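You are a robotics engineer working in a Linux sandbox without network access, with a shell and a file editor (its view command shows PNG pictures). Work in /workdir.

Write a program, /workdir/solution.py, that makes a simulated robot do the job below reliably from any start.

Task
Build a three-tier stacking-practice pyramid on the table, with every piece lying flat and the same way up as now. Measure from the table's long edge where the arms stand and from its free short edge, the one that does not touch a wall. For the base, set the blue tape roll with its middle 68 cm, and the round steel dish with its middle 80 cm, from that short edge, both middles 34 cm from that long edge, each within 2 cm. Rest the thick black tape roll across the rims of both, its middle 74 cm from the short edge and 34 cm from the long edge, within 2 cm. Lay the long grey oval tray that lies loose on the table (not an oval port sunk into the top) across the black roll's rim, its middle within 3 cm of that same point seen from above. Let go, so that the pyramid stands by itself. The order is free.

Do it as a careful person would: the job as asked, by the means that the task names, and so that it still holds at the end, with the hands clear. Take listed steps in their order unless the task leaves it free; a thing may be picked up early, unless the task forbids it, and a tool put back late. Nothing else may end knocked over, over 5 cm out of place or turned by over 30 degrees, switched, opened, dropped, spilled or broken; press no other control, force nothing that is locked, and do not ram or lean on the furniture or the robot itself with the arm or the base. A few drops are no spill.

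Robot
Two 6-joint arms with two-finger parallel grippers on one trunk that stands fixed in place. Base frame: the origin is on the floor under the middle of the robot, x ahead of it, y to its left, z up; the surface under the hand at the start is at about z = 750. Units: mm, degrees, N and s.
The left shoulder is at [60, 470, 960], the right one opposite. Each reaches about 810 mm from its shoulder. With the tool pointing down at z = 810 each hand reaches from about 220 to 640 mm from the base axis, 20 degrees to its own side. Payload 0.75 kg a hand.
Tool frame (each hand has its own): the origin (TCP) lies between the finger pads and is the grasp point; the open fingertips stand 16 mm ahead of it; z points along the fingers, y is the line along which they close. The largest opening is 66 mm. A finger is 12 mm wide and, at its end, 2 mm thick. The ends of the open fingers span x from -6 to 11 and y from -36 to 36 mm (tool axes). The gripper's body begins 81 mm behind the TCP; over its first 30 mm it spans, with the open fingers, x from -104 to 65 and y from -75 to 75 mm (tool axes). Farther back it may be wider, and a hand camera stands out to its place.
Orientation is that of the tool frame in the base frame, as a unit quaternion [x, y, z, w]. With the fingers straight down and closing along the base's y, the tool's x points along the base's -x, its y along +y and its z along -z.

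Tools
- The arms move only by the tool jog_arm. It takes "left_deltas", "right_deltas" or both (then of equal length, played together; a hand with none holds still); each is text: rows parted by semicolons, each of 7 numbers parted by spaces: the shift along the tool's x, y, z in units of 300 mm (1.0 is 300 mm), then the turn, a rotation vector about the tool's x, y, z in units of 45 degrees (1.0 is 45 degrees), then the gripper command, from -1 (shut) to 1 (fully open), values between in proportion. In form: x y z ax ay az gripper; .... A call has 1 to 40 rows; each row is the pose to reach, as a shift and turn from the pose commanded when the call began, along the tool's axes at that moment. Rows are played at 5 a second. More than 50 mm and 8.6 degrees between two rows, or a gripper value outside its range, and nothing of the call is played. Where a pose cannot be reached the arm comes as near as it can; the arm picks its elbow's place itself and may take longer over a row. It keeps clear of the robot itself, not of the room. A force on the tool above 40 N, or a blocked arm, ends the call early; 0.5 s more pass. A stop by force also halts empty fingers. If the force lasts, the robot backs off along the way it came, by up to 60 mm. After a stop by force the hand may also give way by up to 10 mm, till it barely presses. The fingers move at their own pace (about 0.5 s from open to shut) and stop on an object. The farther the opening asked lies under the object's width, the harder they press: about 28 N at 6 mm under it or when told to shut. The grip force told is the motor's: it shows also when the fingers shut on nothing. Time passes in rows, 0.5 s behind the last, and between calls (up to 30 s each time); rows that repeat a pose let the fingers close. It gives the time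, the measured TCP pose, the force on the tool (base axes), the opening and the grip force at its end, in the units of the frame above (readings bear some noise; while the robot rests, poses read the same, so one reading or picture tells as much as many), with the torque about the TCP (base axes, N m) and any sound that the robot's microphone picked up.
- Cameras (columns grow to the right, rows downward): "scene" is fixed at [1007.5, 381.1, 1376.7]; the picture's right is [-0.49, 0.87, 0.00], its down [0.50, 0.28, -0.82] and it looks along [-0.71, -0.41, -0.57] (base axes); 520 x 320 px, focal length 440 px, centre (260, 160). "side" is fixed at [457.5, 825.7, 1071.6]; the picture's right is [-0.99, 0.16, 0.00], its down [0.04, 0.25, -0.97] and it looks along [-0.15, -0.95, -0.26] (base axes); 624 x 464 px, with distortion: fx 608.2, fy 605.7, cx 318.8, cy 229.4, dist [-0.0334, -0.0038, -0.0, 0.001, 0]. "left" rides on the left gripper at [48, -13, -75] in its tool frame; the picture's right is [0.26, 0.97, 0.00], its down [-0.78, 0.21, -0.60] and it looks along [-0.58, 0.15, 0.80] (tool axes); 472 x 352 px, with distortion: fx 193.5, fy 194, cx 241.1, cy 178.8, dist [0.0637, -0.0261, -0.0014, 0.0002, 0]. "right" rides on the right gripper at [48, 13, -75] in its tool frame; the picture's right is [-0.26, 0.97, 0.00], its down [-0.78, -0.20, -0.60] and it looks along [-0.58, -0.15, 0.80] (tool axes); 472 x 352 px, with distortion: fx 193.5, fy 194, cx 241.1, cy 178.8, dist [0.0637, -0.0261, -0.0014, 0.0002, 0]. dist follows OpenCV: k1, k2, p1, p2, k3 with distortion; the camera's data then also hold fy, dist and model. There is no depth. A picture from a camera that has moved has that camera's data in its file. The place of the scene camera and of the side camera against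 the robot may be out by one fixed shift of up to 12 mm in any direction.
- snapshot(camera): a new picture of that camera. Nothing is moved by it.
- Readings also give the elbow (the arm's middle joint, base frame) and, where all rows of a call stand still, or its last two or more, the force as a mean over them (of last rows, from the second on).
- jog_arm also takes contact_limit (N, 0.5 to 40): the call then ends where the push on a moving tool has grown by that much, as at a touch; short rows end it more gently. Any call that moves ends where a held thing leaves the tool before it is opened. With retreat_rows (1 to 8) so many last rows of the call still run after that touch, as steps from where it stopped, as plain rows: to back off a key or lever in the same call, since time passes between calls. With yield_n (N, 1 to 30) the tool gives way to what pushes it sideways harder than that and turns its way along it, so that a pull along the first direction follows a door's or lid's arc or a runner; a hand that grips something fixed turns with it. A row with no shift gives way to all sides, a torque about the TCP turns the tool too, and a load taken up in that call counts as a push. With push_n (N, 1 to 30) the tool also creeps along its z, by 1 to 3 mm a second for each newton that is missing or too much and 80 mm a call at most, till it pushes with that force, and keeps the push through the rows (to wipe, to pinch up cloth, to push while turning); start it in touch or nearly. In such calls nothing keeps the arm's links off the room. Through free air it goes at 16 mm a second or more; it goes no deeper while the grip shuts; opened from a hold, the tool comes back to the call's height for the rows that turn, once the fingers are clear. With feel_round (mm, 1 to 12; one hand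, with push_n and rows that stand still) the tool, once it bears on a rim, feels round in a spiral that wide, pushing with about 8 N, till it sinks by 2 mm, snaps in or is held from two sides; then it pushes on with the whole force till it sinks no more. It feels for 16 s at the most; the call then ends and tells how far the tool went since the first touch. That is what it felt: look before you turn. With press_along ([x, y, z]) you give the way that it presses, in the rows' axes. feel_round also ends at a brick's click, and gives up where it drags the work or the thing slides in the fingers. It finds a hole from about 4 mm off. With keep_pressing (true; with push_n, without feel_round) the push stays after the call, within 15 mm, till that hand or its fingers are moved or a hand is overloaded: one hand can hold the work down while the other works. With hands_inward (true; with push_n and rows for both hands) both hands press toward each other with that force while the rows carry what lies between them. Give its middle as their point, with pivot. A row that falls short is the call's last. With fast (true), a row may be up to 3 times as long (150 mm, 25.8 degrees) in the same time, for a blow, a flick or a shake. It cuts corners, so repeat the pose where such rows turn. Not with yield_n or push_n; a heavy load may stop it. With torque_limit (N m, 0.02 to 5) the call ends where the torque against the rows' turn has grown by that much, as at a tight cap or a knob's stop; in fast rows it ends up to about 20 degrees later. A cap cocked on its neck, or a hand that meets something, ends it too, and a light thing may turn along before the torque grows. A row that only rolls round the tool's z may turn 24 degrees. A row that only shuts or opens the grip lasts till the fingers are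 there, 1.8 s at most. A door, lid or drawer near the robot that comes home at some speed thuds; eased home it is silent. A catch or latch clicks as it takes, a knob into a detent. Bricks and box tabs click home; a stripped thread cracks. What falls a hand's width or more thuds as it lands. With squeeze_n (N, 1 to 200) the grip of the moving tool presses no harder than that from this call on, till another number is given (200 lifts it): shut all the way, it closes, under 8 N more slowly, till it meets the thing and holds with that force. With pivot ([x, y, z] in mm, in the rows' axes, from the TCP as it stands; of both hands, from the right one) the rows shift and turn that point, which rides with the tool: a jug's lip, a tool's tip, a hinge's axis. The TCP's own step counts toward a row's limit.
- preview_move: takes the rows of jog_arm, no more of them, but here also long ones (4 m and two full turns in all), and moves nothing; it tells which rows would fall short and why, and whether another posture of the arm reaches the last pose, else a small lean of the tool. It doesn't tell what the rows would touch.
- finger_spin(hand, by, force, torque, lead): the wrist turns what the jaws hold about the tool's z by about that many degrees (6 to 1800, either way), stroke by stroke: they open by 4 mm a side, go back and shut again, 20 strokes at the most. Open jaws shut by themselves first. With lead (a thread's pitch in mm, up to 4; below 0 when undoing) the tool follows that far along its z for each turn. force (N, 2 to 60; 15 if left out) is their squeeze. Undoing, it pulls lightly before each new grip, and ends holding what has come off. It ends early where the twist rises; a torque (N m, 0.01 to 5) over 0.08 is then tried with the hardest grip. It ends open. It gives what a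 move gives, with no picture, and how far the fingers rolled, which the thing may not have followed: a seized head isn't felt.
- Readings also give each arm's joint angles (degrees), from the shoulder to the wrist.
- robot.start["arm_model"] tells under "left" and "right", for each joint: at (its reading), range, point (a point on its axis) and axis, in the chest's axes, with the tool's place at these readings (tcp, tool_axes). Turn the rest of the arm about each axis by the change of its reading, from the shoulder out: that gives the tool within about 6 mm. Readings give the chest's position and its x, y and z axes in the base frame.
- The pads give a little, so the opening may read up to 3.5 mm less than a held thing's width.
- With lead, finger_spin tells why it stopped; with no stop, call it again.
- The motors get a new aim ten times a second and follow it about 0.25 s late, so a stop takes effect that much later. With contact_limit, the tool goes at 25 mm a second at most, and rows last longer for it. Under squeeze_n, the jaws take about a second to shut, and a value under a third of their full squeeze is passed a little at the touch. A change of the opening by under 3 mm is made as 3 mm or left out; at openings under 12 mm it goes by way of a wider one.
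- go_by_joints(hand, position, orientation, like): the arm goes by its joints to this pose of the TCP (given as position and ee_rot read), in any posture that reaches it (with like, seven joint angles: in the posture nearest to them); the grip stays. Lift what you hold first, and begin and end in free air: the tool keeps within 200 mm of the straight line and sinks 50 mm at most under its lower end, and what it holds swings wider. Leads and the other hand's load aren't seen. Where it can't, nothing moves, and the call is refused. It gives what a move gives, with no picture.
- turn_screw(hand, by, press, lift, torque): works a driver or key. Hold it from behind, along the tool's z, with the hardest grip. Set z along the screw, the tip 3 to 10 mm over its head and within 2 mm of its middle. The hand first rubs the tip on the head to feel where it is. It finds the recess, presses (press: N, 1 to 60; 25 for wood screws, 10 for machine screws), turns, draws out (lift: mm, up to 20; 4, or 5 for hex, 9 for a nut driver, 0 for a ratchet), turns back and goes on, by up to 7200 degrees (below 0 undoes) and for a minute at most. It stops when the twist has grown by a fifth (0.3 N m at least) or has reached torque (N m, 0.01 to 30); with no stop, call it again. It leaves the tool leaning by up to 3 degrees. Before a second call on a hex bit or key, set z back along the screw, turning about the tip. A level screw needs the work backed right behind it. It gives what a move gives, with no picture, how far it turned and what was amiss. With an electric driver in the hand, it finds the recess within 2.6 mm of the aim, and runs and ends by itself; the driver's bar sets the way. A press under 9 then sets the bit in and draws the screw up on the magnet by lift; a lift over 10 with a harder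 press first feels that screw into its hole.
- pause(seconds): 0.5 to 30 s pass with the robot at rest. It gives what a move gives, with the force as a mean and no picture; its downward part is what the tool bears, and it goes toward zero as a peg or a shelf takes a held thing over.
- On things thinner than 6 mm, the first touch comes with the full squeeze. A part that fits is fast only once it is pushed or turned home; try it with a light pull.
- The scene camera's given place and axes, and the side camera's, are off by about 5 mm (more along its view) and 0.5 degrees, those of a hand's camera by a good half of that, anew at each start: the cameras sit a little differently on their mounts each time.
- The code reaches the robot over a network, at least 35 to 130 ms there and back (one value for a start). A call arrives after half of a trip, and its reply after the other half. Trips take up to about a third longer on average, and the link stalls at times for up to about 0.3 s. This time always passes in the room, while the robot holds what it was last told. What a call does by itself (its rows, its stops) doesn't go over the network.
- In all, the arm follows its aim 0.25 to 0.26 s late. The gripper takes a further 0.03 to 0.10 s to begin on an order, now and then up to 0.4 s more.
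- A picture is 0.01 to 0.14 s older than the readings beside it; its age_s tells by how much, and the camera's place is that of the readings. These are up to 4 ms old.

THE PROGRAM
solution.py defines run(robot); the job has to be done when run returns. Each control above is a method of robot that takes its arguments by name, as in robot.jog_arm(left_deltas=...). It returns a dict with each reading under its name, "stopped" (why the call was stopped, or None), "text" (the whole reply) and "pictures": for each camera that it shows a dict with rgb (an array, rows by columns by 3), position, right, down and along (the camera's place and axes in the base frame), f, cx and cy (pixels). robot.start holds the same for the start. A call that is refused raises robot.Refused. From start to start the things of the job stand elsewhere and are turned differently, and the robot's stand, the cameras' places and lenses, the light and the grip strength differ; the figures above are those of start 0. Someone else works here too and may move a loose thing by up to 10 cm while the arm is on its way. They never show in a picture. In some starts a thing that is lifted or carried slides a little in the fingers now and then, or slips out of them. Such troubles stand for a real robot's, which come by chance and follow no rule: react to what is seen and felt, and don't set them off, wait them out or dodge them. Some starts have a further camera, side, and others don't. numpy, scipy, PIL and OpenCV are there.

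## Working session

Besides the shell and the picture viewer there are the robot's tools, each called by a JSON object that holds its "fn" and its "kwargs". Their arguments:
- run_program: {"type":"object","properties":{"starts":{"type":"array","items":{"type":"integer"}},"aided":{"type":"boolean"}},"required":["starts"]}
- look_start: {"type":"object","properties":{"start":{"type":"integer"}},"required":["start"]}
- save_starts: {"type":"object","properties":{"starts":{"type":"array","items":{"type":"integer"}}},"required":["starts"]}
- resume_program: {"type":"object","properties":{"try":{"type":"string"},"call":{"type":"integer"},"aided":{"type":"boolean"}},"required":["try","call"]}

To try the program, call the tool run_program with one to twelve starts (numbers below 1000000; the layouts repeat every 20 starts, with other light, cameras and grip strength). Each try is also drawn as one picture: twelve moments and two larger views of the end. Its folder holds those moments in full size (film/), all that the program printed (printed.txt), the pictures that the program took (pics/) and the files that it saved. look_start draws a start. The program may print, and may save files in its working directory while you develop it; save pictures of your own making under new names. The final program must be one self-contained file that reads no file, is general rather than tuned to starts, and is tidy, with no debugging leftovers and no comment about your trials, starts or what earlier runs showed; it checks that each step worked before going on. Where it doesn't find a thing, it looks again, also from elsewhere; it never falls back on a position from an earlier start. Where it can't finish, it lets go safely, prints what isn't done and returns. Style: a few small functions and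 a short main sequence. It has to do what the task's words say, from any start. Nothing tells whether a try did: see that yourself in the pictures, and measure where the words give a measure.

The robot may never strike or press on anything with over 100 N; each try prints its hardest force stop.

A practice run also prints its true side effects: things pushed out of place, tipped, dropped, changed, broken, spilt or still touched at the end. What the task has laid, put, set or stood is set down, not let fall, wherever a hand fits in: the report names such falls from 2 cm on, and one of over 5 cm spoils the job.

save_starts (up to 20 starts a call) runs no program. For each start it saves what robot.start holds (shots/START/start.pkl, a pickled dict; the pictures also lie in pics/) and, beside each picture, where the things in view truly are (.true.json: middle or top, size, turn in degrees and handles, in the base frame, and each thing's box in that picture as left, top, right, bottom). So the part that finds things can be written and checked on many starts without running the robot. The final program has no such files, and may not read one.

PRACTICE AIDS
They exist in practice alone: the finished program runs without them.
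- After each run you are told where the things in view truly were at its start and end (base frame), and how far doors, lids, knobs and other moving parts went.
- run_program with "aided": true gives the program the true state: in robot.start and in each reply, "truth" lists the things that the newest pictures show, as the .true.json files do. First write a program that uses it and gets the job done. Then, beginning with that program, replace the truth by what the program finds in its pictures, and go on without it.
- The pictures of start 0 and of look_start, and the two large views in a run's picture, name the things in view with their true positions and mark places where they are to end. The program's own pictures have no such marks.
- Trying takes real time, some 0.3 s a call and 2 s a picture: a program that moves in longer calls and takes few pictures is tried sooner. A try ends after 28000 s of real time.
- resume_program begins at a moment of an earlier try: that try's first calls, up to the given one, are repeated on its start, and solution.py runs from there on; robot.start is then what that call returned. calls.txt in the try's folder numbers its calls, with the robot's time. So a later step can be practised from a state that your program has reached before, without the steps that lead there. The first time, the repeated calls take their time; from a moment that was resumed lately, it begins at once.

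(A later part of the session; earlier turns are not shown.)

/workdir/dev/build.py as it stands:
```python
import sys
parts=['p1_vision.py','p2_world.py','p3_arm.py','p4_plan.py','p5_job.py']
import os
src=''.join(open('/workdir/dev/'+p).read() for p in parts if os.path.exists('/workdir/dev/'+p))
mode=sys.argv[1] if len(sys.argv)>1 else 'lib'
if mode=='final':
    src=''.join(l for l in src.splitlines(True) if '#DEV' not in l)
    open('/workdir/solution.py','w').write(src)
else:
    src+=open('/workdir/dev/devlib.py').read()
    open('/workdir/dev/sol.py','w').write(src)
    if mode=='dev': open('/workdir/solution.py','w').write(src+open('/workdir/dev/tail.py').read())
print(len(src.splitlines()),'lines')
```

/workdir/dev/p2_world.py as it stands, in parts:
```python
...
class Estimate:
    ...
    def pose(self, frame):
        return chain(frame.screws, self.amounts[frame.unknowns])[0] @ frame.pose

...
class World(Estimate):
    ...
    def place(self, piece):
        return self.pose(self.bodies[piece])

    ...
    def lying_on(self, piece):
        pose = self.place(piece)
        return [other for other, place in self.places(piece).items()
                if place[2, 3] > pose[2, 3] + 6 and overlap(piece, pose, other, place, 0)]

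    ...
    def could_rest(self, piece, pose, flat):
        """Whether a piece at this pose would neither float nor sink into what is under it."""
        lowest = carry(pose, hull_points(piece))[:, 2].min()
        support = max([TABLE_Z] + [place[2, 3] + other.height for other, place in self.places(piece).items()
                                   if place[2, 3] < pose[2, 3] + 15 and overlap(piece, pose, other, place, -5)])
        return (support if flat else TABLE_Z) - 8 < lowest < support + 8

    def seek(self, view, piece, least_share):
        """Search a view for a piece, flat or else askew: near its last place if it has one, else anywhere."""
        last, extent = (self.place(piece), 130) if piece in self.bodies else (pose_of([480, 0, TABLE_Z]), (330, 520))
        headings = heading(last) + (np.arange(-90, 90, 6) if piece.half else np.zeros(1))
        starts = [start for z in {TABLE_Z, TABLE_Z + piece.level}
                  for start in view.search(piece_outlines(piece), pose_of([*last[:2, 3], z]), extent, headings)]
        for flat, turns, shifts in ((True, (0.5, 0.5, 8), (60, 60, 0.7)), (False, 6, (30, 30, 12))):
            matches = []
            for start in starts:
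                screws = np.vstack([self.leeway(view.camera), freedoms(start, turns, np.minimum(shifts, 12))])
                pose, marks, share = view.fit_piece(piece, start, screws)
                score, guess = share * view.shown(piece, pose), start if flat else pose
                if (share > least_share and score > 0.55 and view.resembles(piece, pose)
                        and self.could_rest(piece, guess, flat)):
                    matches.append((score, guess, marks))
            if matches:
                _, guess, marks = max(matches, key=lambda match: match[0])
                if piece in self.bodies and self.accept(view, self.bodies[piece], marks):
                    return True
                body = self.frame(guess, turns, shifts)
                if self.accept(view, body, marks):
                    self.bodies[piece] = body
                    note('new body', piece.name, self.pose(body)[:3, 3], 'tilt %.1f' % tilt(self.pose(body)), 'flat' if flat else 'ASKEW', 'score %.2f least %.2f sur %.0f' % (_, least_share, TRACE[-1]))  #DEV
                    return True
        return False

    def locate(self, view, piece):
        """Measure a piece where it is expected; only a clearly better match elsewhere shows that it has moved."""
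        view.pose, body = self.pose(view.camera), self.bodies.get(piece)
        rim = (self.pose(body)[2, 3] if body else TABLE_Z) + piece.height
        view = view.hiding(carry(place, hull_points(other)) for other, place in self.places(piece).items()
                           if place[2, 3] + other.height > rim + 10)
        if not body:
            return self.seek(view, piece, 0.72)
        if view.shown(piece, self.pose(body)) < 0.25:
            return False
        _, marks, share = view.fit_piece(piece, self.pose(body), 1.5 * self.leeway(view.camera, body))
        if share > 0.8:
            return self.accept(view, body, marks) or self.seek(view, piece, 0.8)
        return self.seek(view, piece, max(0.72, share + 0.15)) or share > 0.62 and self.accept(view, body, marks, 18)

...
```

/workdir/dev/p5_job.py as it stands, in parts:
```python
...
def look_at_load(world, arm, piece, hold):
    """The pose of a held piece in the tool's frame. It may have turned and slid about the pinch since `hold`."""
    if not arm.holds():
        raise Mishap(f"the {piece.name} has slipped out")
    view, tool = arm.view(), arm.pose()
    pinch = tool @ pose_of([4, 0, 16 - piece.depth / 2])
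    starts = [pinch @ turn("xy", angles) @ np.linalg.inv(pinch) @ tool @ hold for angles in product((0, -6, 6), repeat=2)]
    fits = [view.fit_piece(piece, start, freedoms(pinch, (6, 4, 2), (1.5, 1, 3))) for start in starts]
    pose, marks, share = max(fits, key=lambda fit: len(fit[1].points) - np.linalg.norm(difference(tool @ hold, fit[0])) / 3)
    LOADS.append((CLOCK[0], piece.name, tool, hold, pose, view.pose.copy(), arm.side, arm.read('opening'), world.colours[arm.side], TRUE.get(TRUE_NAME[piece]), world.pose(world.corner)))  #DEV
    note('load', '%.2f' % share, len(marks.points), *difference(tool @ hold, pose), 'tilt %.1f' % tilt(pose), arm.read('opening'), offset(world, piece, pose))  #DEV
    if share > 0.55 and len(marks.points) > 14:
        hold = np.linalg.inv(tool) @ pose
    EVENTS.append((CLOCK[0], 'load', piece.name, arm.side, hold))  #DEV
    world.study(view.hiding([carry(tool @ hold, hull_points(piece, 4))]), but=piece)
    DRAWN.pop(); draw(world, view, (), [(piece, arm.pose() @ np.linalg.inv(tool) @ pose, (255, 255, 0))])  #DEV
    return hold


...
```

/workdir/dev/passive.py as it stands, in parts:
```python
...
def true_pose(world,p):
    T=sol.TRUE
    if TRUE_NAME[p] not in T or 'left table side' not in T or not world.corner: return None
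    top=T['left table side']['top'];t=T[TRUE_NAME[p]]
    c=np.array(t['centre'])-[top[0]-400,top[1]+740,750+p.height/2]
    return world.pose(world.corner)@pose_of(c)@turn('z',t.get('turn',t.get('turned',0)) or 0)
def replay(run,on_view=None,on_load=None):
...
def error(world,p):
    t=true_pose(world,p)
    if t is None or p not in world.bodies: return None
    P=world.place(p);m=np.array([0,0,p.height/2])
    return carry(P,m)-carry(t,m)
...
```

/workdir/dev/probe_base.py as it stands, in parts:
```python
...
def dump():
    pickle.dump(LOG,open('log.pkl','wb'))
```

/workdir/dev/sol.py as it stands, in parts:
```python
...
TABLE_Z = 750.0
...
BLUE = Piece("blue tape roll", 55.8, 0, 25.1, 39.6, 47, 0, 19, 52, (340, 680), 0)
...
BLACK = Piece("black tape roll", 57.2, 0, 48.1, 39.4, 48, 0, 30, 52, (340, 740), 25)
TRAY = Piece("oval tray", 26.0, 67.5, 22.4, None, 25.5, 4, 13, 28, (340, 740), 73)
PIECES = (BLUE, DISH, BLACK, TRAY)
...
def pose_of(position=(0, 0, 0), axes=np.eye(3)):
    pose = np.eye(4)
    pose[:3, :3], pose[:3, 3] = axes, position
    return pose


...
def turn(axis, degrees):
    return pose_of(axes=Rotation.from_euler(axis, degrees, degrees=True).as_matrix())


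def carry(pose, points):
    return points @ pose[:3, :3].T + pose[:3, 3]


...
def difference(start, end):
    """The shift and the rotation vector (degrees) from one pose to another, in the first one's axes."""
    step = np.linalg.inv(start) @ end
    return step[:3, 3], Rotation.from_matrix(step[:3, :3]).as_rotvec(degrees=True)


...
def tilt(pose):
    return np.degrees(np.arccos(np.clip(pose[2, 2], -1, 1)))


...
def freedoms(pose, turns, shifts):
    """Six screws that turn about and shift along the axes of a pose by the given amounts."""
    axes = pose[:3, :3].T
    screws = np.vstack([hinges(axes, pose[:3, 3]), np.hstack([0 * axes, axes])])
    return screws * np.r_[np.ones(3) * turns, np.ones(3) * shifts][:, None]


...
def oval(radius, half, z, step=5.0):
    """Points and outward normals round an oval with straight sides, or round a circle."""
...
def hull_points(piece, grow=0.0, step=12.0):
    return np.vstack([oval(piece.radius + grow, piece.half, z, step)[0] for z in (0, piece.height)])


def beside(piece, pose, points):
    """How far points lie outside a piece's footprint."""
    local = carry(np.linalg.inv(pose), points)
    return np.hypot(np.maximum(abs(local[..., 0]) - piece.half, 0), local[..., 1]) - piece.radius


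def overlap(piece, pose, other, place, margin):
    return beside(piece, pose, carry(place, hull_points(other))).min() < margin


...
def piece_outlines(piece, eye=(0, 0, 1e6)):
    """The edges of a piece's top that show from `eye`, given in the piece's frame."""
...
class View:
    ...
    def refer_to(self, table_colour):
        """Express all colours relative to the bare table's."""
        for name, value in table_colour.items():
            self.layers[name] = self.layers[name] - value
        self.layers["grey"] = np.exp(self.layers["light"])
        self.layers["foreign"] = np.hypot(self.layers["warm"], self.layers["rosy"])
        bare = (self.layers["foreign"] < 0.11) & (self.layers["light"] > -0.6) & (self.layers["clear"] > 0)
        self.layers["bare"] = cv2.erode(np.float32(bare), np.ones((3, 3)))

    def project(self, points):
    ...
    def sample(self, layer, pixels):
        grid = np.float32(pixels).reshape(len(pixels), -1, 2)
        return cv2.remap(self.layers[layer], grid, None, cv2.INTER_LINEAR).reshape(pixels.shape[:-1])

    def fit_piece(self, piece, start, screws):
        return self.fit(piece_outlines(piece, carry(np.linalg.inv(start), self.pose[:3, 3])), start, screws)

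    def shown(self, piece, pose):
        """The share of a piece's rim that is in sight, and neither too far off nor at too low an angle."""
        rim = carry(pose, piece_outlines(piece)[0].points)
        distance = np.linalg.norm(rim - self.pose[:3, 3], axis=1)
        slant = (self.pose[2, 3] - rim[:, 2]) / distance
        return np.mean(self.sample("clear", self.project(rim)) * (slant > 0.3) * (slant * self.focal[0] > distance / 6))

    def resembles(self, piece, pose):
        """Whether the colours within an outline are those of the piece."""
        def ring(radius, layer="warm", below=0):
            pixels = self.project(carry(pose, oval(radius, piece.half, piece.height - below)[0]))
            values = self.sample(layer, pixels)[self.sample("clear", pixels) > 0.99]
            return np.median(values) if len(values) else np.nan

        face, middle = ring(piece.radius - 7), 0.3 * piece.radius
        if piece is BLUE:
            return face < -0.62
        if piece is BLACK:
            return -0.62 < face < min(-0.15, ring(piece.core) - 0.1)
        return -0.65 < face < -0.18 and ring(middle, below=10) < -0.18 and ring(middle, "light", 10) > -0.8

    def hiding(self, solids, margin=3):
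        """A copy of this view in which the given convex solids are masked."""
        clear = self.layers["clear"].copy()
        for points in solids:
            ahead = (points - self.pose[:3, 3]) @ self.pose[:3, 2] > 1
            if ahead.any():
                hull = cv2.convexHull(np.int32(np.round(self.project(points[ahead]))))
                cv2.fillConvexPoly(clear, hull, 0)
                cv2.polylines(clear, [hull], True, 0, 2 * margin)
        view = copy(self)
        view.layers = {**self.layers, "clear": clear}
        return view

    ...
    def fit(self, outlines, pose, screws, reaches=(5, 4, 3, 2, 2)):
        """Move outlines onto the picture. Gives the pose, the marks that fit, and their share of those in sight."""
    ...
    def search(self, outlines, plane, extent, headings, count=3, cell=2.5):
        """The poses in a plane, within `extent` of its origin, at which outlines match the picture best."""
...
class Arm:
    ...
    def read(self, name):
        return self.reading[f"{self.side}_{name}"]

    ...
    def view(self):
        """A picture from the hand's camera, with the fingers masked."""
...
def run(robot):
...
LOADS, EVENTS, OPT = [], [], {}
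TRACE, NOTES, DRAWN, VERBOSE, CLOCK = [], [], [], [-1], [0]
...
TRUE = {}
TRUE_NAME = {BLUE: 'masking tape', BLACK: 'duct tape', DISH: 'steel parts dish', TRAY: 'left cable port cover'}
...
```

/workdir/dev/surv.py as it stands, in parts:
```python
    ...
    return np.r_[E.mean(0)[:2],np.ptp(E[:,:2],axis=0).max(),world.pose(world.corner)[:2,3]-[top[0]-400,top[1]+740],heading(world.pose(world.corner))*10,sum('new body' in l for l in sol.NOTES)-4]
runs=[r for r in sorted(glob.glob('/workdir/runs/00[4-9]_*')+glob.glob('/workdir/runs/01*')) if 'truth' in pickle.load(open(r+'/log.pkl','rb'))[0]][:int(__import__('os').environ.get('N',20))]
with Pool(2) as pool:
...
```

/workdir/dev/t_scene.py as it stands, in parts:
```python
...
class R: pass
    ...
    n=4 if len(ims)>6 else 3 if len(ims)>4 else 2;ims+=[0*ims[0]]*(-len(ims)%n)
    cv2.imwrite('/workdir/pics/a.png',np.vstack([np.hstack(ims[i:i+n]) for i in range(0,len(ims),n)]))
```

```bash
cd /workdir/dev && python - <<'EOF'
s=open('p2_world.py').read()
s=s.replace("(pose_of([480, 0, TABLE_Z]), (330, 520))","(pose_of([410, 0, TABLE_Z]), (260, 520))")
s=s.replace('''        """Whether a piece at this pose would neither float nor sink into what is under it."""''','''        """Whether a piece at this pose would be within reach, and neither float nor sink into what is under it."""''')
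s=s.replace("return (support if flat else TABLE_Z) - 8 < lowest < support + 8","return pose[0, 3] < 670 and (support if flat else TABLE_Z) - 8 < lowest < support + 8")
s=s.replace("                score, guess = share * view.shown(piece, pose), start if flat else pose\n","                score, guess = share * view.shown(piece, pose), start if flat else pose\n                if 'cands' in OPT: OPT['cands'].append((piece.name, flat, share, score, view.resembles(piece, pose), self.could_rest(piece, guess, flat), pose[:3, 3], tilt(pose)))  #DEV\n")
open('p2_world.py','w').write(s)
EOF
python build.py lib
cat > t_false.py <<'EOF'
"""false positives of the anywhere search: the true piece is masked or left in, all candidates are scored"""
import sys,glob,pickle,copy,numpy as np,sol,passive
from sol import *
from multiprocessing import Pool
def one(run):
    out=[]
    def on_view(world,i,kind,found,but):
        if kind in('load','site') or not world.corner or (kind=='hand' and i%3): return
        views=world.views[:13] if not out else world.views[-1:]
        out.append(None)
        for v in views:
            for p in PIECES:
                t=passive.true_pose(world,p)
                if t is None or p not in world.bodies: continue
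                w=copy(world);w.bodies=dict(world.bodies);w.accept=lambda *a,**k:False;w.frame=lambda *a:None;del w.bodies[p]
                v.pose=world.pose(v.camera);sol.OPT['cands']=[]
                w.seek(v,p,2);c=sol.OPT.pop('cands')
                for name,flat,share,score,res,rest,pos,tl in c:
                    out.append((run[-7:],i,name,flat,share,score,res,rest,np.linalg.norm(pos-t[:3,3]),tl,pos))
                out.append((run[-7:],i,p.name,'shown',v.shown(p,world.place(p)),bool(world.lying_on(p)),max([x[2] for x in c if x[1] and x[4] and x[5] and x[3]>.5 and np.linalg.norm(x[6]-t[:3,3])<15],default=0)))
    passive.replay(run,on_view)
    return [o for o in out if o]
with Pool(2) as pool: R=sum(pool.map(one,sorted(glob.glob('/workdir/runs/'+sys.argv[1]))),[])
pickle.dump(R,open('false.pkl','wb'))
for p in PIECES:
    for flat in (True,False):
        F=sorted([r for r in R if r[2]==p.name and r[3] is flat and r[6] and r[7] and r[8]>20 and r[5]>.4],key=lambda r:-r[4])
        print(p.name,'flat' if flat else 'askew',[(r[0],r[1],round(r[4],2),round(r[5],2),round(r[8]),round(r[9])) for r in F[:6]])
    S=np.array([r[6] for r in R if r[2]==p.name and r[3]=='shown' and r[4]>.8 and not r[5]])
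    print('   true shares',len(S),np.percentile(S,[2,5,10,20,50])*100)
EOF
export OMP_NUM_THREADS=1; time python t_false.py '006_*' | sed 's/np.float64//g'
```

```text
1059 lines
blue tape roll flat []
blue tape roll askew [('start10', 204, (0.57), (0.57), 21, 4)]
   true shares 84 [89.9 91.7 93.8 96.7 98.3]
steel dish flat [('_start8', 177, (0.53), (0.53), 23, 0), ('_start8', 188, (0.52), (0.52), 23, 0)]
steel dish askew [('start11', 180, (0.72), (0.44), 631, 3), ('start14', 25, (0.7), (0.7), 347, 29), ('start10', 28, (0.61), (0.61), 135, 8), ('_start9', 183, (0.61), (0.61), 113, 0), ('start10', 108, (0.59), (0.59), 295, 8), ('start10', 176, (0.59), (0.59), 293, 8)]
   true shares 89 [ 89.   92.1  98.4 100.  100. ]
black tape roll flat [('_start9', 28, (0.97), (0.97), 225, 0), ('start11', 119, (0.6), (0.6), 37, 0), ('start13', 161, (0.55), (0.55), 50, 0), ('start11', 146, (0.51), (0.51), 28, 0)]
black tape roll askew [('_start9', 28, (0.97), (0.97), 225, 1), ('start10', 134, (0.96), (0.96), 21, 1), ('start10', 165, (0.96), (0.96), 20, 1), ('start10', 176, (0.95), (0.95), 21, 1), ('start11', 119, (0.93), (0.93), 23, 3), ('start11', 146, (0.93), (0.93), 24, 4)]
   true shares 66 [20.7 70.5 80.5 86.9 93.4]
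oval tray flat [('start14', 30, (1.0), (0.55), 555, 1), ('start14', 30, (1.0), (0.53), 555, 1), ('start14', 30, (1.0), (0.55), 555, 1), ('start14', 51, (1.0), (0.59), 554, 1), ('start11', 25, (0.93), (0.48), 785, 0), ('start14', 25, (0.92), (0.54), 30, 0)]
oval tray askew [('start14', 25, (1.0), (0.74), 549, 5), ('start14', 25, (1.0), (0.74), 549, 5), ('start14', 30, (1.0), (0.55), 555, 2), ('start14', 30, (1.0), (0.52), 556, 2), ('start14', 30, (1.0), (0.57), 554, 1), ('start14', 51, (1.0), (0.58), 552, 3)]
   true shares 72 [ 94.7  97.2  97.7  98.8 100. ]
real	3m2.888s
user	5m53.337s
sys	0m2.833s
```

```bash
cd /workdir/dev && python - <<'EOF'
s=open('p1_vision.py').read()
s=s.replace('''    return beside(piece, pose, carry(place, hull_points(other))).min() < margin''','''    return beside(piece, pose, carry(place, np.vstack([hull_points(other), np.zeros(3)]))).min() < margin''')
open('p1_vision.py','w').write(s)
EOF
python build.py lib
cat > t_port.py <<'EOF'
import sys,glob,pickle,numpy as np,sol,passive,cv2
from sol import *
from multiprocessing import Pool
def feats(v,pose):
    eye=carry(np.linalg.inv(pose),v.pose[:3,3]);pts,n=oval(23,TRAY.half,9)
    near=((eye-pts)*n).sum(1)>0.5*np.hypot(*eye[:2])*0.6
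    px=v.project(carry(pose,pts[near]));ok=v.sample('clear',px)>.99 if near.any() else []
    if np.sum(ok)<3: return None
    c=v.project(carry(pose,np.array([[0,0,11.]])))[0]
    crop=cv2.getRectSubPix((255*(v.rgb/255.)**.7).astype(np.uint8),(110,110),tuple(map(float,c)))
    return [eye[2]/np.linalg.norm(eye)]+[np.median(v.sample(l,px)[ok]) for l in('light','warm','foreign')]+[float(v.resembles(TRAY,pose))],crop
def one(run):
    out=[]
    def on_view(world,i,kind,found,but):
        if kind in('load','site') or not world.corner: return
        views=world.views[:13] if not out else world.views[-1:];out.append(None)
        for v in views:
            v.pose=world.pose(v.camera)
            if TRAY in world.bodies and v.shown(TRAY,world.place(TRAY))>.55:
                pose,m,sh=v.fit_piece(TRAY,world.place(TRAY),freedoms(world.place(TRAY),(.5,.5,3),(4,4,.7)))
                if sh>.7: out.append(('tray',feats(v,pose)))
            P=carry(world.pose(world.corner),np.array([600,-615,0]));e=v.pose[:3,3]
            A=e+(P-e)*(e[2]-772.4)/(e[2]-750);st=pose_of([*A[:2],750])@turn('z',90)
            if v.shown(TRAY,st)>.55:
                for st in v.search(piece_outlines(TRAY),pose_of([*A[:2],750]),40,np.arange(78,103,6),count=1):
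                    pose,m,sh=v.fit_piece(TRAY,st,freedoms(st,(.5,.5,5),(12,12,.7)))
                    if sh>.6: out.append(('port',feats(v,pose)))
    passive.replay(run,on_view)
    return [o for o in out if o and o[1]]
with Pool(2) as pool: R=sum(pool.map(one,sorted(glob.glob('/workdir/runs/'+sys.argv[1]))),[])
np.set_printoptions(precision=2)
rows=[]
for k in('tray','port'):
    A=np.array([r[1][0] for r in R if r[0]==k]);print(k,len(A),'resembles',A[:,4].mean());print(np.percentile(A[:,:4],[0,5,25,50,75,95,100],axis=0).T)
    C=[r[1] for r in R if r[0]==k and r[1][0][4]];C.sort(key=lambda c:c[0][1]*(-1 if k=='tray' else 1))
    if k=='port': print(np.array([c[0] for c in C]))
    C=[cv2.resize(c[1],(220,220)) for c in C[:16]];C+=[np.zeros((220,220,3),np.uint8)]*(16-len(C));rows+=[np.hstack(C[:8]),np.hstack(C[8:])]
cv2.imwrite('/workdir/pics/a.png',np.vstack(rows)[...,::-1])
EOF
export OMP_NUM_THREADS=1; time python t_port.py '006_*'
```

```text
1059 lines
tray 110 resembles 1.0
[[ 0.42  0.53  0.65  0.75  0.79  0.89  0.96]
 [-1.2  -1.11 -0.83 -0.68 -0.43 -0.07  0.43]
 [-0.38 -0.32 -0.28 -0.2  -0.12 -0.09 -0.06]
 [ 0.06  0.09  0.12  0.2   0.29  0.33  0.39]]
port 69 resembles 0.855072463768116
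[[ 0.49  0.51  0.56  0.62  0.68  0.91  0.91]
 [-0.27 -0.24 -0.11 -0.04  0.02  0.07  0.11]
 [-0.32 -0.31 -0.01  0.02  0.03  0.06  0.08]
 [ 0.01  0.02  0.02  0.03  0.06  0.33  0.33]]
[[ 0.49 -0.27  0.05  0.06  1.  ]
 [ 0.52 -0.26  0.06  0.07  1.  ]
 [ 0.53 -0.24  0.05  0.06  1.  ]
 [ 0.52 -0.24  0.05  0.06  1.  ]
 [ 0.49 -0.19  0.06  0.07  1.  ]
 [ 0.61 -0.19 -0.01  0.03  1.  ]
 [ 0.51 -0.18  0.02  0.07  1.  ]
 [ 0.51 -0.18  0.05  0.06  1.  ]
 [ 0.7  -0.18  0.02  0.03  1.  ]
 [ 0.51 -0.17  0.06  0.06  1.  ]
 [ 0.57 -0.14  0.06  0.07  1.  ]
 [ 0.68 -0.14  0.05  0.05  1.  ]
 [ 0.73 -0.14  0.03  0.03  1.  ]
 [ 0.58 -0.12  0.02  0.03  1.  ]
 [ 0.61 -0.11 -0.01  0.02  1.  ]
 [ 0.67 -0.11 -0.01  0.02  1.  ]
 [ 0.62 -0.11 -0.01  0.02  1.  ]
 [ 0.53 -0.1   0.01  0.01  1.  ]
 [ 0.57 -0.09  0.02  0.03  1.  ]
 [ 0.52 -0.09  0.06  0.07  1.  ]
 [ 0.61 -0.08 -0.01  0.02  1.  ]
 [ 0.57 -0.08  0.02  0.03  1.  ]
 [ 0.65 -0.07 -0.01  0.02  1.  ]
 [ 0.62 -0.07 -0.    0.02  1.  ]
 [ 0.57 -0.06  0.02  0.03  1.  ]
 [ 0.49 -0.05  0.03  0.03  1.  ]
 [ 0.66 -0.05  0.    0.02  1.  ]
 [ 0.63 -0.05 -0.02  0.03  1.  ]
 [ 0.7  -0.05  0.02  0.03  1.  ]
 [ 0.7  -0.05  0.02  0.03  1.  ]
 [ 0.59 -0.05 -0.01  0.02  1.  ]
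 [ 0.65 -0.04 -0.02  0.03  1.  ]
 [ 0.57 -0.04  0.02  0.03  1.  ]
 [ 0.55 -0.04  0.04  0.04  1.  ]
 [ 0.56 -0.04  0.02  0.03  1.  ]
 [ 0.65 -0.04 -0.    0.02  1.  ]
 [ 0.67 -0.03 -0.01  0.02  1.  ]
 [ 0.67 -0.03 -0.02  0.03  1.  ]
 [ 0.63 -0.03  0.01  0.02  1.  ]
 [ 0.57 -0.03  0.02  0.03  1.  ]
 [ 0.57 -0.02  0.02  0.03  1.  ]
 [ 0.56 -0.02  0.05  0.06  1.  ]
 [ 0.66 -0.02 -0.01  0.02  1.  ]
 [ 0.71 -0.01  0.02  0.02  1.  ]
 [ 0.71 -0.    0.02  0.03  1.  ]
 [ 0.71  0.    0.02  0.02  1.  ]
 [ 0.59  0.01  0.03  0.03  1.  ]
 [ 0.7   0.02  0.02  0.03  1.  ]
 [ 0.61  0.03 -0.01  0.03  1.  ]
 [ 0.61  0.04 -0.02  0.03  1.  ]
 [ 0.66  0.04 -0.01  0.02  1.  ]
 [ 0.64  0.05  0.01  0.02  1.  ]
 [ 0.65  0.06  0.01  0.02  1.  ]
 [ 0.53  0.06  0.06  0.07  1.  ]
 [ 0.7   0.06  0.01  0.03  1.  ]
 [ 0.67  0.06 -0.01  0.02  1.  ]
 [ 0.66  0.07 -0.01  0.02  1.  ]
 [ 0.51  0.07  0.04  0.06  1.  ]
 [ 0.7   0.1   0.02  0.02  1.  ]]
real	0m35.160s
user	1m2.050s
sys	0m1.961s
```

View /workdir/pics/a.png

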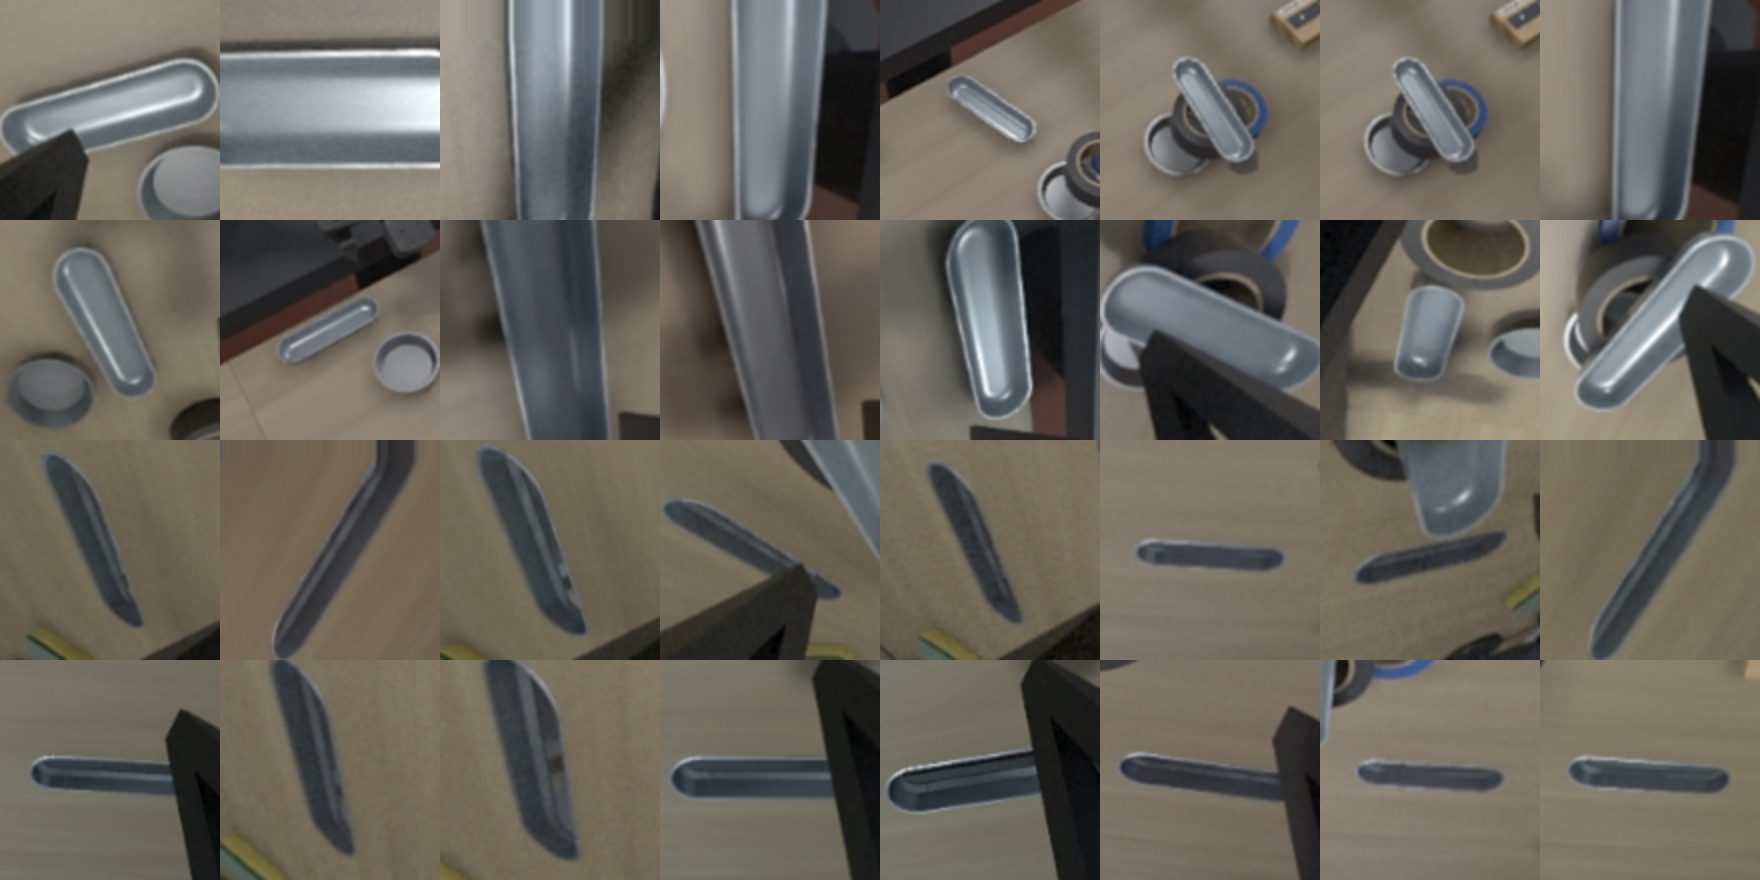

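```bash
cd /workdir/dev && python - <<'EOF'
s=open('t_port.py').read()
s=s.replace("for l in('light','warm','foreign')]+","for l in('warm',)]+[np.percentile((v.sample('warm',ap)+k*v.sample('light',ap))[ak],80) for k in (0,.15)]+")
s=s.replace("    c=v.project(carry(pose,np.array([[0,0,11.]])))[0]","    ap=v.project(carry(pose,pts));ak=v.sample('clear',ap)>.99\n    c=v.project(carry(pose,np.array([[0,0,11.]])))[0]")
s=s.replace("print(np.array([c[0] for c in C]))","print(np.percentile([c[0] for c in C],[0,5,25,50],axis=0).T)")
open('t_port.py','w').write(s)
EOF
export OMP_NUM_THREADS=1; time python t_port.py '006_*'
```

```text
tray 110 resembles 1.0
[[ 0.42  0.53  0.65  0.75  0.79  0.89  0.96]
 [-0.38 -0.32 -0.28 -0.2  -0.12 -0.09 -0.06]
 [-0.45 -0.38 -0.33 -0.26 -0.19 -0.09 -0.06]
 [-0.45 -0.4  -0.34 -0.31 -0.25 -0.21 -0.15]]
port 69 resembles 0.855072463768116
[[ 0.49  0.51  0.56  0.62  0.68  0.91  0.91]
 [-0.32 -0.31 -0.01  0.02  0.03  0.06  0.08]
 [-0.32 -0.32 -0.01  0.02  0.03  0.06  0.08]
 [-0.31 -0.3  -0.01  0.01  0.02  0.05  0.07]]
[[ 0.49  0.51  0.56  0.61]
 [-0.02 -0.02 -0.01  0.02]
 [-0.02 -0.01 -0.    0.02]
 [-0.04 -0.02 -0.01  0.02]
 [ 1.    1.    1.    1.  ]]
real	0m34.252s
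user	1m0.828s
sys	0m1.688s
```

```bash
cd /workdir/dev && python - <<'EOF'
s=open('p1_vision.py').read()
a=s.index('    def resembles');b=s.index('    def hiding')
s=s[:a]+'''    def resembles(self, piece, pose):
        """Whether the colours within an outline are those of the piece."""
        def ring(radius, below=0, layer="warm", percentile=50):
            pixels = self.project(carry(pose, oval(radius, piece.half, piece.height - below)[0]))
            values = self.sample(layer, pixels)[self.sample("clear", pixels) > 0.99]
            return np.percentile(values, percentile) if len(values) else np.nan

        face, middle = ring(piece.radius - 7), 0.3 * piece.radius
        if piece is BLUE:
            return face < -0.62
        if piece is BLACK:
            return -0.62 < face < min(-0.15, ring(piece.core) - 0.1)
        has_floor = ring(middle, 10) < -0.18 and ring(middle, 10, "light") > -0.8
        stands_out = ring(piece.wall - 2.5, 13, "wooden", 80) < -0.09  # a sunk port shows no outer wall
        return -0.65 < face < -0.18 and has_floor and stands_out

'''+s[b:]
s=s.replace('''        self.layers["foreign"] =''','''        self.layers["wooden"] = self.layers["warm"] + 0.15 * self.layers["light"]
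        self.layers["foreign"] =''')
open('p1_vision.py','w').write(s)
s=open('p2_world.py').read()
s=s.replace("return self.seek(view, piece, 0.72)\n        if view.shown","return self.seek(view, piece, 0.65)\n        if view.shown")
s=s.replace("if (share > least_share and score > 0.55","if (share > max(least_share, 0 if flat else 0.78) and score > 0.55")
open('p2_world.py','w').write(s)
EOF
python build.py lib; export OMP_NUM_THREADS=1; python t_scene.py
cat > t_load.py <<'EOF'
"""in-hand fits against the truth; pictures of the worst"""
import sys,glob,pickle,numpy as np,sol,passive,cv2
from sol import *
from multiprocessing import Pool
def one(run):
    out=[]
    def on_load(world,a,p,h0,h):
        m=np.array([0,0,p.height/2]);t=carry(passive.true_pose(world,p),m)
        bias=np.mean([passive.error(world,q) for q in world.bodies if passive.error(world,q) is not None],0)*[1,1,0]
        P=a.pose()@h
        out.append((run[-7:],sol.CLOCK[0],p.name,carry(P,m)-t-bias,carry(a.pose()@h0,m)-t-bias,tilt(P),sol.TRUE[TRUE_NAME[p]].get('tilt',0),[l for l in sol.NOTES if ' load ' in l][-1],sol.DRAWN[-1]))
    passive.replay(run,None,on_load)
    return out
with Pool(2) as pool: R=sum(pool.map(one,[r for a in sys.argv[1:] for r in sorted(glob.glob('/workdir/runs/'+a))]),[])
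for p in PIECES:
    E=np.array([r[3] for r in R if r[2]==p.name]);print(p.name,len(E),'xy',np.percentile(np.hypot(E[:,0],E[:,1]),[50,90,100]),'z',np.percentile(E[:,2],[0,10,50,90,100]))
R.sort(key=lambda r:-np.linalg.norm(r[3]))
for r in R[:12]: print(r[0],r[1],r[2],'err',r[3],'prior',r[4],'tilt %.0f true %s'%r[5:7],r[7])
ims=[r[8][...,::-1] for r in R[:12]]
cv2.imwrite('/workdir/pics/a.png',np.vstack([np.hstack(ims[i:i+4]) for i in range(0,12,4)]))
EOF
python t_load.py '006_*'
```

```text
1062 lines
1021 steel WRONG 25 | black MISS cand[] shown 0.00 share 0.00 res False | oval  MISS cand[] shown 0.00 share 0.00 res False
1025 blue  MISS cand[] shown 0.03 share 0.00 res False
9 blue  MISS cand[] shown 0.46 share 0.71 res True
2051 blue  WRONG 22
1031 black MISS cand[1] shown 0.46 share 0.93 res True
2053 steel MISS cand[1] shown 0.39 share 1.00 res False
1034 black MISS cand[] shown 0.00 share 0.00 res False
1039 black MISS cand[2] shown 0.41 share 0.87 res True
2 bad
blue tape roll 16 xy [1.9 3.2 3.5] z [-2.3 -1.1 -0.4  0.1  3.6]
steel dish 26 xy [1.9 4.2 7.1] z [-2.9 -2.4 -0.7  9.4 17.7]
black tape roll 21 xy [2.4 3.7 5.4] z [-5.4 -3.5 -0.7  2.4  7. ]
oval tray 28 xy [2.6 4.1 4.5] z [-5.7 -4.6 -2.3  1.3  5.4]
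start10 66 steel dish err [-0.   2.5 17.7] prior [-0.   2.5 17.7] tilt 1 true 11 [66] load 0.35 17 [-0.7  1.2 -0.6] [ 0.5 -0.4  0.4] tilt 1.0 2.4 d[-1  1 17]
start14 69 steel dish err [ 1.4  7.  15.2] prior [5.8 7.5 6.2] tilt 13 true 12 [69] load 0.80 20 [-2.6  0.7  9.4] [ 9.8 -9.   1.7] tilt 12.9 2.0 d[-2  6 15]
start14 73 steel dish err [-1.9  4.4 12.3] prior [ 0.3  2.9 16.5] tilt 18 true 1 [73] load 0.97 30 [-5.7 -1.5 -3.3] [-3.  12.   2.7] tilt 17.9 2.0 d[-6  3 12]
start10 70 steel dish err [-3.2  3.3  6.4] prior [-0.9  3.7 19.5] tilt 12 true 10 [70] load 0.85 47 [ -0.8  -4.8 -12.8] [-12.7  -0.9   0.3] tilt 11.9 2.2 d[-4  1  6]
start12 210 black tape roll err [-1.6 -3.1  7. ] prior [ 0.3 -2.5 -1.8] tilt 5 true 2 [210] load 0.77 23 [-2.7 -1.4  8.8] [-4.1  0.8 -1.5] tilt 5.3 19.0 d[ 1 -6  7]
start12 160 black tape roll err [-0.4 -4.5 -5.4] prior [-0.7 -1.1 -2.3] tilt 9 true 4 [160] load 0.90 43 [-0.8 -6.5 -3.1] [-7.4  1.4 -0.3] tilt 9.1 17.2 d[ 1 -8 -5]
start10 188 oval tray err [-1.2  2.3 -5.7] prior [-2.8  3.5 -0.4] tilt 6 true 9 [188] load 0.92 34 [-1.2 -3.1 -5.2] [-6.8  0.2  0.9] tilt 5.6 1.5 d[-4 -1 -6]
start14 121 oval tray err [-1.7  3.8 -4.6] prior [-0.5  3.1 -4. ] tilt 3 true 3 [121] load 0.94 47 [-1.1 -1.2 -0.6] [-0.3  2.1 -1.5] tilt 2.8 1.4 d[-5  2 -5]
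start13 96 black tape roll err [-4.8 -2.5  3. ] prior [-3.9 -3.1  3.5] tilt 6 true 6 [96] load 0.92 22 [ 1.4 -0.3 -0.4] [-1.8 -5.5 -1.8] tilt 5.6 17.8 d[-8 -5  3]
start10 145 oval tray err [-0.8  3.1 -5. ] prior [-1.4  4.3 -2.1] tilt 3 true 7 [145] load 0.97 35 [-1.3 -1.3 -2.9] [-3.7  0.5  1.2] tilt 2.9 1.5 d[-3  0 -5]
start12 235 oval tray err [-2.  -0.7  5.4] prior [-1.8 -0.8  8.8] tilt 3 true 9 [235] load 1.00 46 [ 0.   0.3 -3.4] [ 2.8 -0.7  1.2] tilt 3.3 1.6 d[-1 -4  5]
_start8 80 steel dish err [-2.2 -2.6  4.4] prior [-3.1 -2.4 10.6] tilt 3 true 1 [80] load 0.98 45 [ 0.1 -0.7 -6.2] [-2.6  3.2 -1. ] tilt 3.4 2.1 d[-2 -5  4]
```

View /workdir/pics/a.png

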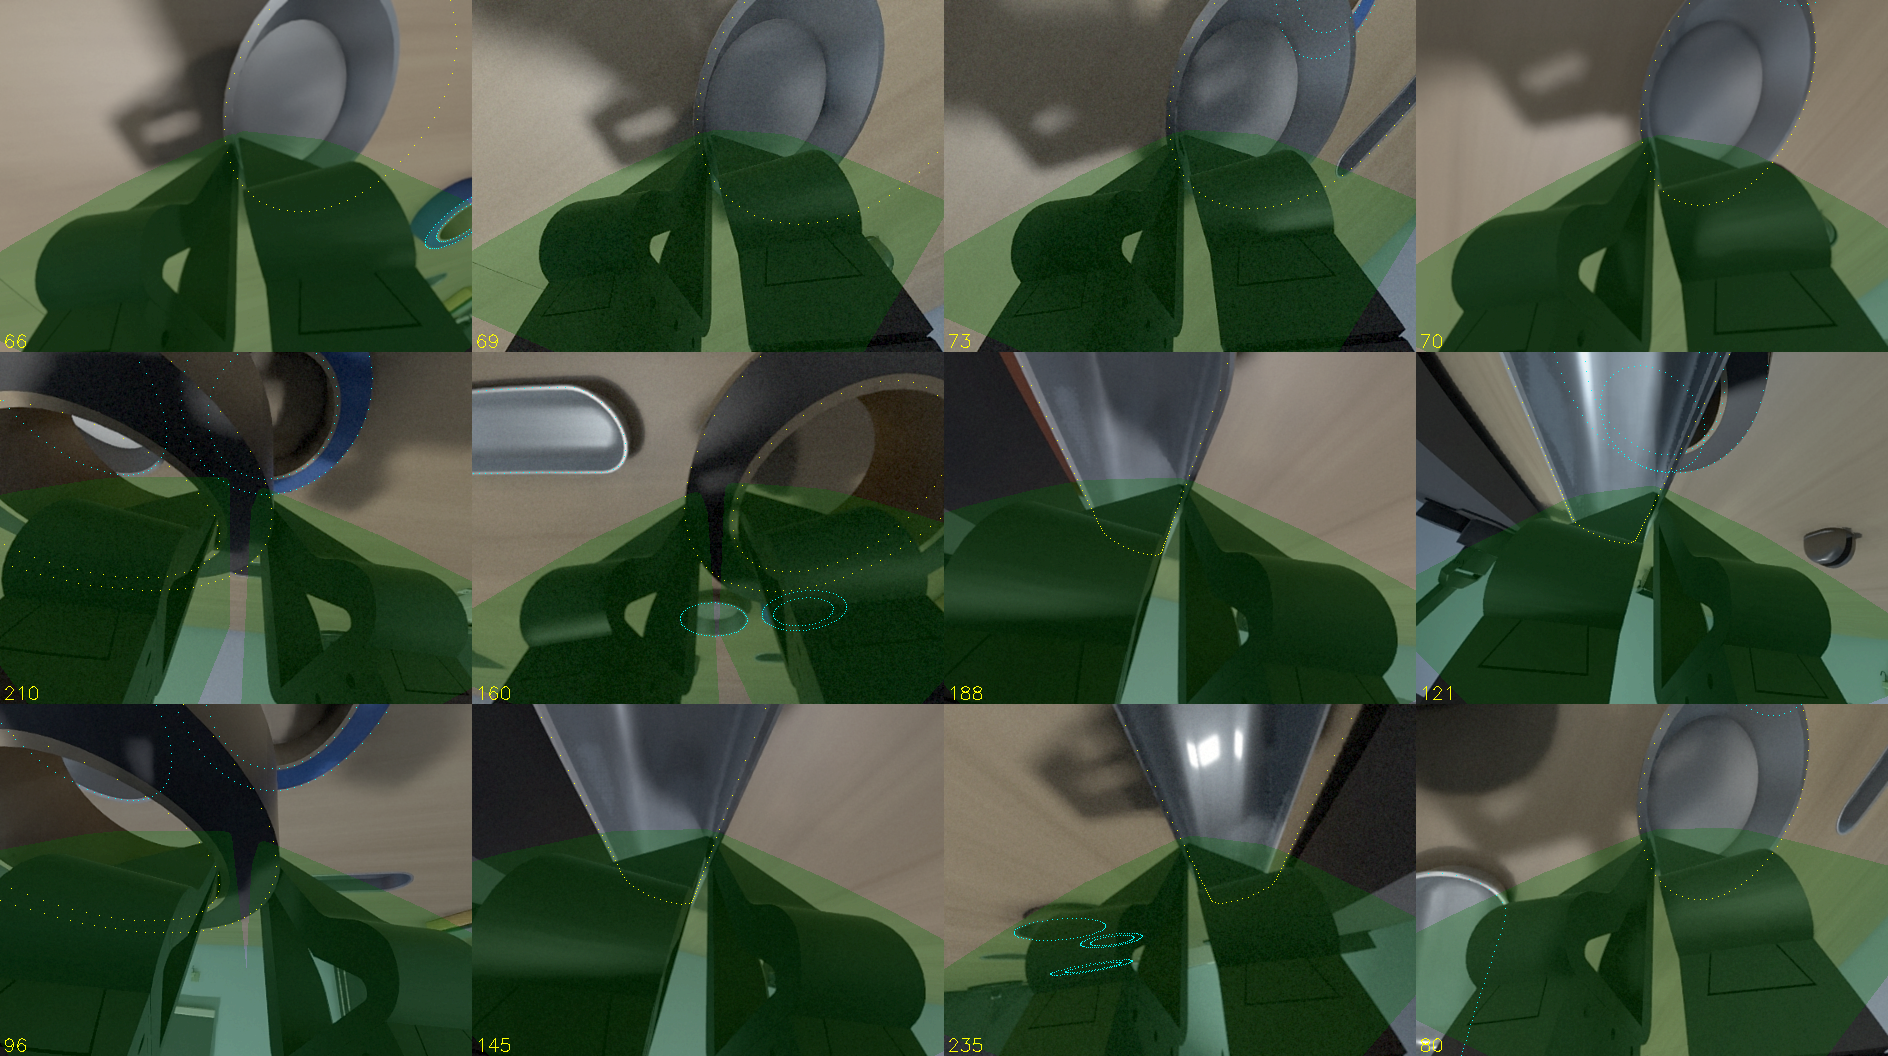

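```bash
cd /workdir/dev && python - <<'EOF'
s=open('p5_job.py').read()
s=s.replace('''    starts = [pinch @ turn("xy", angles) @ np.linalg.inv(pinch) @ tool @ hold for angles in product((0, -6, 6), repeat=2)]
''','''    starts = [pinch @ pose_of([0, 0, slide]) @ turn("xy", angles) @ np.linalg.inv(pinch) @ tool @ hold
              for slide, *angles in product((0, 6), (0, -6, 6, -12, 12), (0, -7, 7))]
''')
s=s.replace("np.linalg.norm(difference(tool @ hold, fit[0])) / 3)","np.linalg.norm(difference(tool @ hold, fit[0])) / OPT.get('pen', 3))")
s=s.replace("freedoms(pinch, (6, 4, 2), (1.5, 1, 3))","freedoms(pinch, OPT.get('t', (6, 4, 2)), OPT.get('s', (1.5, 1, 3)))")
open('p5_job.py','w').write(s)
s=open('t_load.py').read()
s=s.replace("def one(run):\n","import os\nsol.OPT.update(eval(os.environ.get('O','{}')))\ndef one(run):\n").replace("for r in R[:12]: print","for r in R[:int(os.environ.get('K',12))]: print")
open('t_load.py','w').write(s)
EOF
python build.py lib; export OMP_NUM_THREADS=1; time K=6 python t_load.py '006_*'; K=6 O="dict(pen=1.5)" python t_load.py '006_*';  K=6 O="dict(pen=1.5,t=(4,3,1),s=(1.5,.7,2))" python t_load.py '006_*'
```

```text
1063 lines
blue tape roll 16 xy [3.9 5.3 5.6] z [-15.6 -14.8  -8.4  -0.7  -0.4]
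steel dish 26 xy [2.  3.7 5.1] z [-6.6 -5.1 -2.4 -0.1  2.3]
black tape roll 21 xy [2.7 4.6 5.4] z [-7.5 -5.3 -2.1 -0.2  0.6]
oval tray 28 xy [ 3.5  7.  10.8] z [-8.  -6.9 -4.9 -2.2 -0.3]
start10 43 blue tape roll err [ -2.9   4.2 -15.6] prior [ -2.8   4.1 -10.5] tilt 14 true 1 [43] load 0.73 56 [-0.3 -1.4 -4.9] [-1.4  2.3  0.1] tilt 14.4 15.4 d[ -3   3 -16]
start12 71 blue tape roll err [ -1.1   5.4 -14.7] prior [ -1.1   4.6 -14.4] tilt 14 true 1 [71] load 0.70 64 [ 0.1  0.6 -0.5] [-0.3  0.8  0.3] tilt 13.5 17.6 d[  0   3 -15]
start12 68 blue tape roll err [  0.7   4.5 -14.9] prior [-0.4 -0.8 -1.2] tilt 12 true 1 [68] load 0.63 59 [  0.    7.7 -13.5] [11.2  4.3  2.5] tilt 12.0 17.6 d[  2   2 -15]
start10 40 blue tape roll err [ -0.6   4.  -14.8] prior [-1.3 -0.7 -1.2] tilt 14 true 1 [40] load 0.70 51 [ -0.4   7.7 -13.2] [13.4  4.   1.4] tilt 13.8 15.4 d[  0   2 -15]
start13 42 blue tape roll err [ -1.5   4.9 -13.6] prior [ -0.8   4.4 -13.5] tilt 15 true 1 [42] load 0.69 61 [-0.7  0.2 -0.3] [-1.1  0.5  0.2] tilt 14.9 15.5 d[ -4   4 -14]
_start8 43 blue tape roll err [ -1.    5.5 -13.1] prior [ -0.3   4.5 -12.8] tilt 16 true 2 [43] load 0.70 57 [-0.9  0.8 -0.6] [-1.2  2.9  0.1] tilt 15.5 15.4 d[  0   4 -13]
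blue tape roll 16 xy [3.6 5.1 5.6] z [-15.6 -14.6  -1.8   0.5   2. ]
steel dish 26 xy [1.9 3.7 5.1] z [-6.6 -5.1 -2.4 -0.1  2.3]
black tape roll 21 xy [2.5 4.9 5.4] z [-5.3 -4.4 -1.9 -0.2  0.6]
oval tray 28 xy [3.7 6.2 6.5] z [-8.  -6.2 -4.2 -0.9  4.9]
start10 43 blue tape roll err [ -2.9   4.2 -15.6] prior [ -2.8   4.1 -10.5] tilt 14 true 1 [43] load 0.73 56 [-0.3 -1.4 -4.9] [-1.4  2.3  0.1] tilt 14.4 15.4 d[ -3   3 -16]
start10 40 blue tape roll err [ -0.6   4.  -14.8] prior [-1.3 -0.7 -1.2] tilt 14 true 1 [40] load 0.70 51 [ -0.4   7.7 -13.2] [13.4  4.   1.4] tilt 13.8 15.4 d[  0   2 -15]
start12 71 blue tape roll err [ -0.7   5.  -14.4] prior [-0.4 -1.1 -0.1] tilt 14 true 1 [71] load 0.71 66 [  0.8   9.3 -13.8] [14.5  2.6  2.6] tilt 14.1 17.6 d[  0   2 -14]
start13 42 blue tape roll err [ -1.5   4.9 -13.6] prior [ -0.8   4.4 -13.5] tilt 15 true 1 [42] load 0.69 61 [-0.7  0.2 -0.3] [-1.1  0.5  0.2] tilt 14.9 15.5 d[ -4   4 -14]
_start8 43 blue tape roll err [ -1.    5.5 -13.1] prior [ -0.3   4.5 -12.8] tilt 16 true 2 [43] load 0.70 57 [-0.9  0.8 -0.6] [-1.2  2.9  0.1] tilt 15.5 15.4 d[  0   4 -13]
start13 39 blue tape roll err [ -1.2   4.  -13.1] prior [ 0.9 -2.9 -0.7] tilt 15 true 0 [39] load 0.69 61 [ -4.2   9.2 -12. ] [10.8 10.1  2.7] tilt 15.0 15.5 d[ -4   3 -13]
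blue tape roll 16 xy [2.3 3.9 5. ] z [-15.   -8.7  -1.2  -0.4   0.4]
steel dish 26 xy [2.3 4.8 6.2] z [-7.5 -5.4 -3.1 -0.4  1.6]
black tape roll 21 xy [3.1 4.9 6. ] z [-7.  -4.5 -2.1 -0.2  0.6]
oval tray 28 xy [ 4.   7.7 11.3] z [-7.1 -6.6 -5.  -1.8  3.7]
start10 43 blue tape roll err [ -2.8   4.1 -15. ] prior [ -2.8   3.8 -10.2] tilt 15 true 1 [43] load 0.74 57 [ 0.  -1.3 -4.7] [-1.2  1.6  0.3] tilt 15.0 15.4 d[ -3   3 -15]
start10 40 blue tape roll err [ -0.7   3.8 -14.4] prior [-1.3 -0.7 -1.2] tilt 15 true 1 [40] load 0.71 51 [ -0.3   7.7 -12.8] [14.4  3.2  0.6] tilt 14.6 15.4 d[ -1   2 -14]
start13 129 oval tray err [ 4.4 10.4 -2.6] prior [3.4 5.9 1.9] tilt 8 true 7 [129] load 0.94 47 [-4.4  1.2 -4.9] [0.  2.  0.3] tilt 8.1 1.5 d[ 1  7 -3]
start13 124 oval tray err [ 7.8  2.8 -7.1] prior [ 5.7  0.6 -2.5] tilt 3 true 3 [124] load 0.96 43 [-2.4  1.2 -4.7] [-0.3 -0.5 -0.3] tilt 3.2 1.5 d[ 4  0 -7]
start13 126 oval tray err [ 7.7  2.6 -6. ] prior [ 8.   2.8 -6.1] tilt 3 true 3 [126] load 0.96 43 [ 0.3 -0.3  0.1] [-0.4 -0.3 -0.3] tilt 2.8 1.5 d[ 4  0 -6]
start14 69 steel dish err [ 0.4  6.1 -7.5] prior [5.8 7.5 6.2] tilt 10 true 12 [69] load 0.91 48 [ -4.6  -3.8 -13.5] [-9.5 -2.6  1.6] tilt 10.4 2.0 d[-3  5 -8]
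real	0m41.819s
user	1m14.587s
sys	0m2.317s
```

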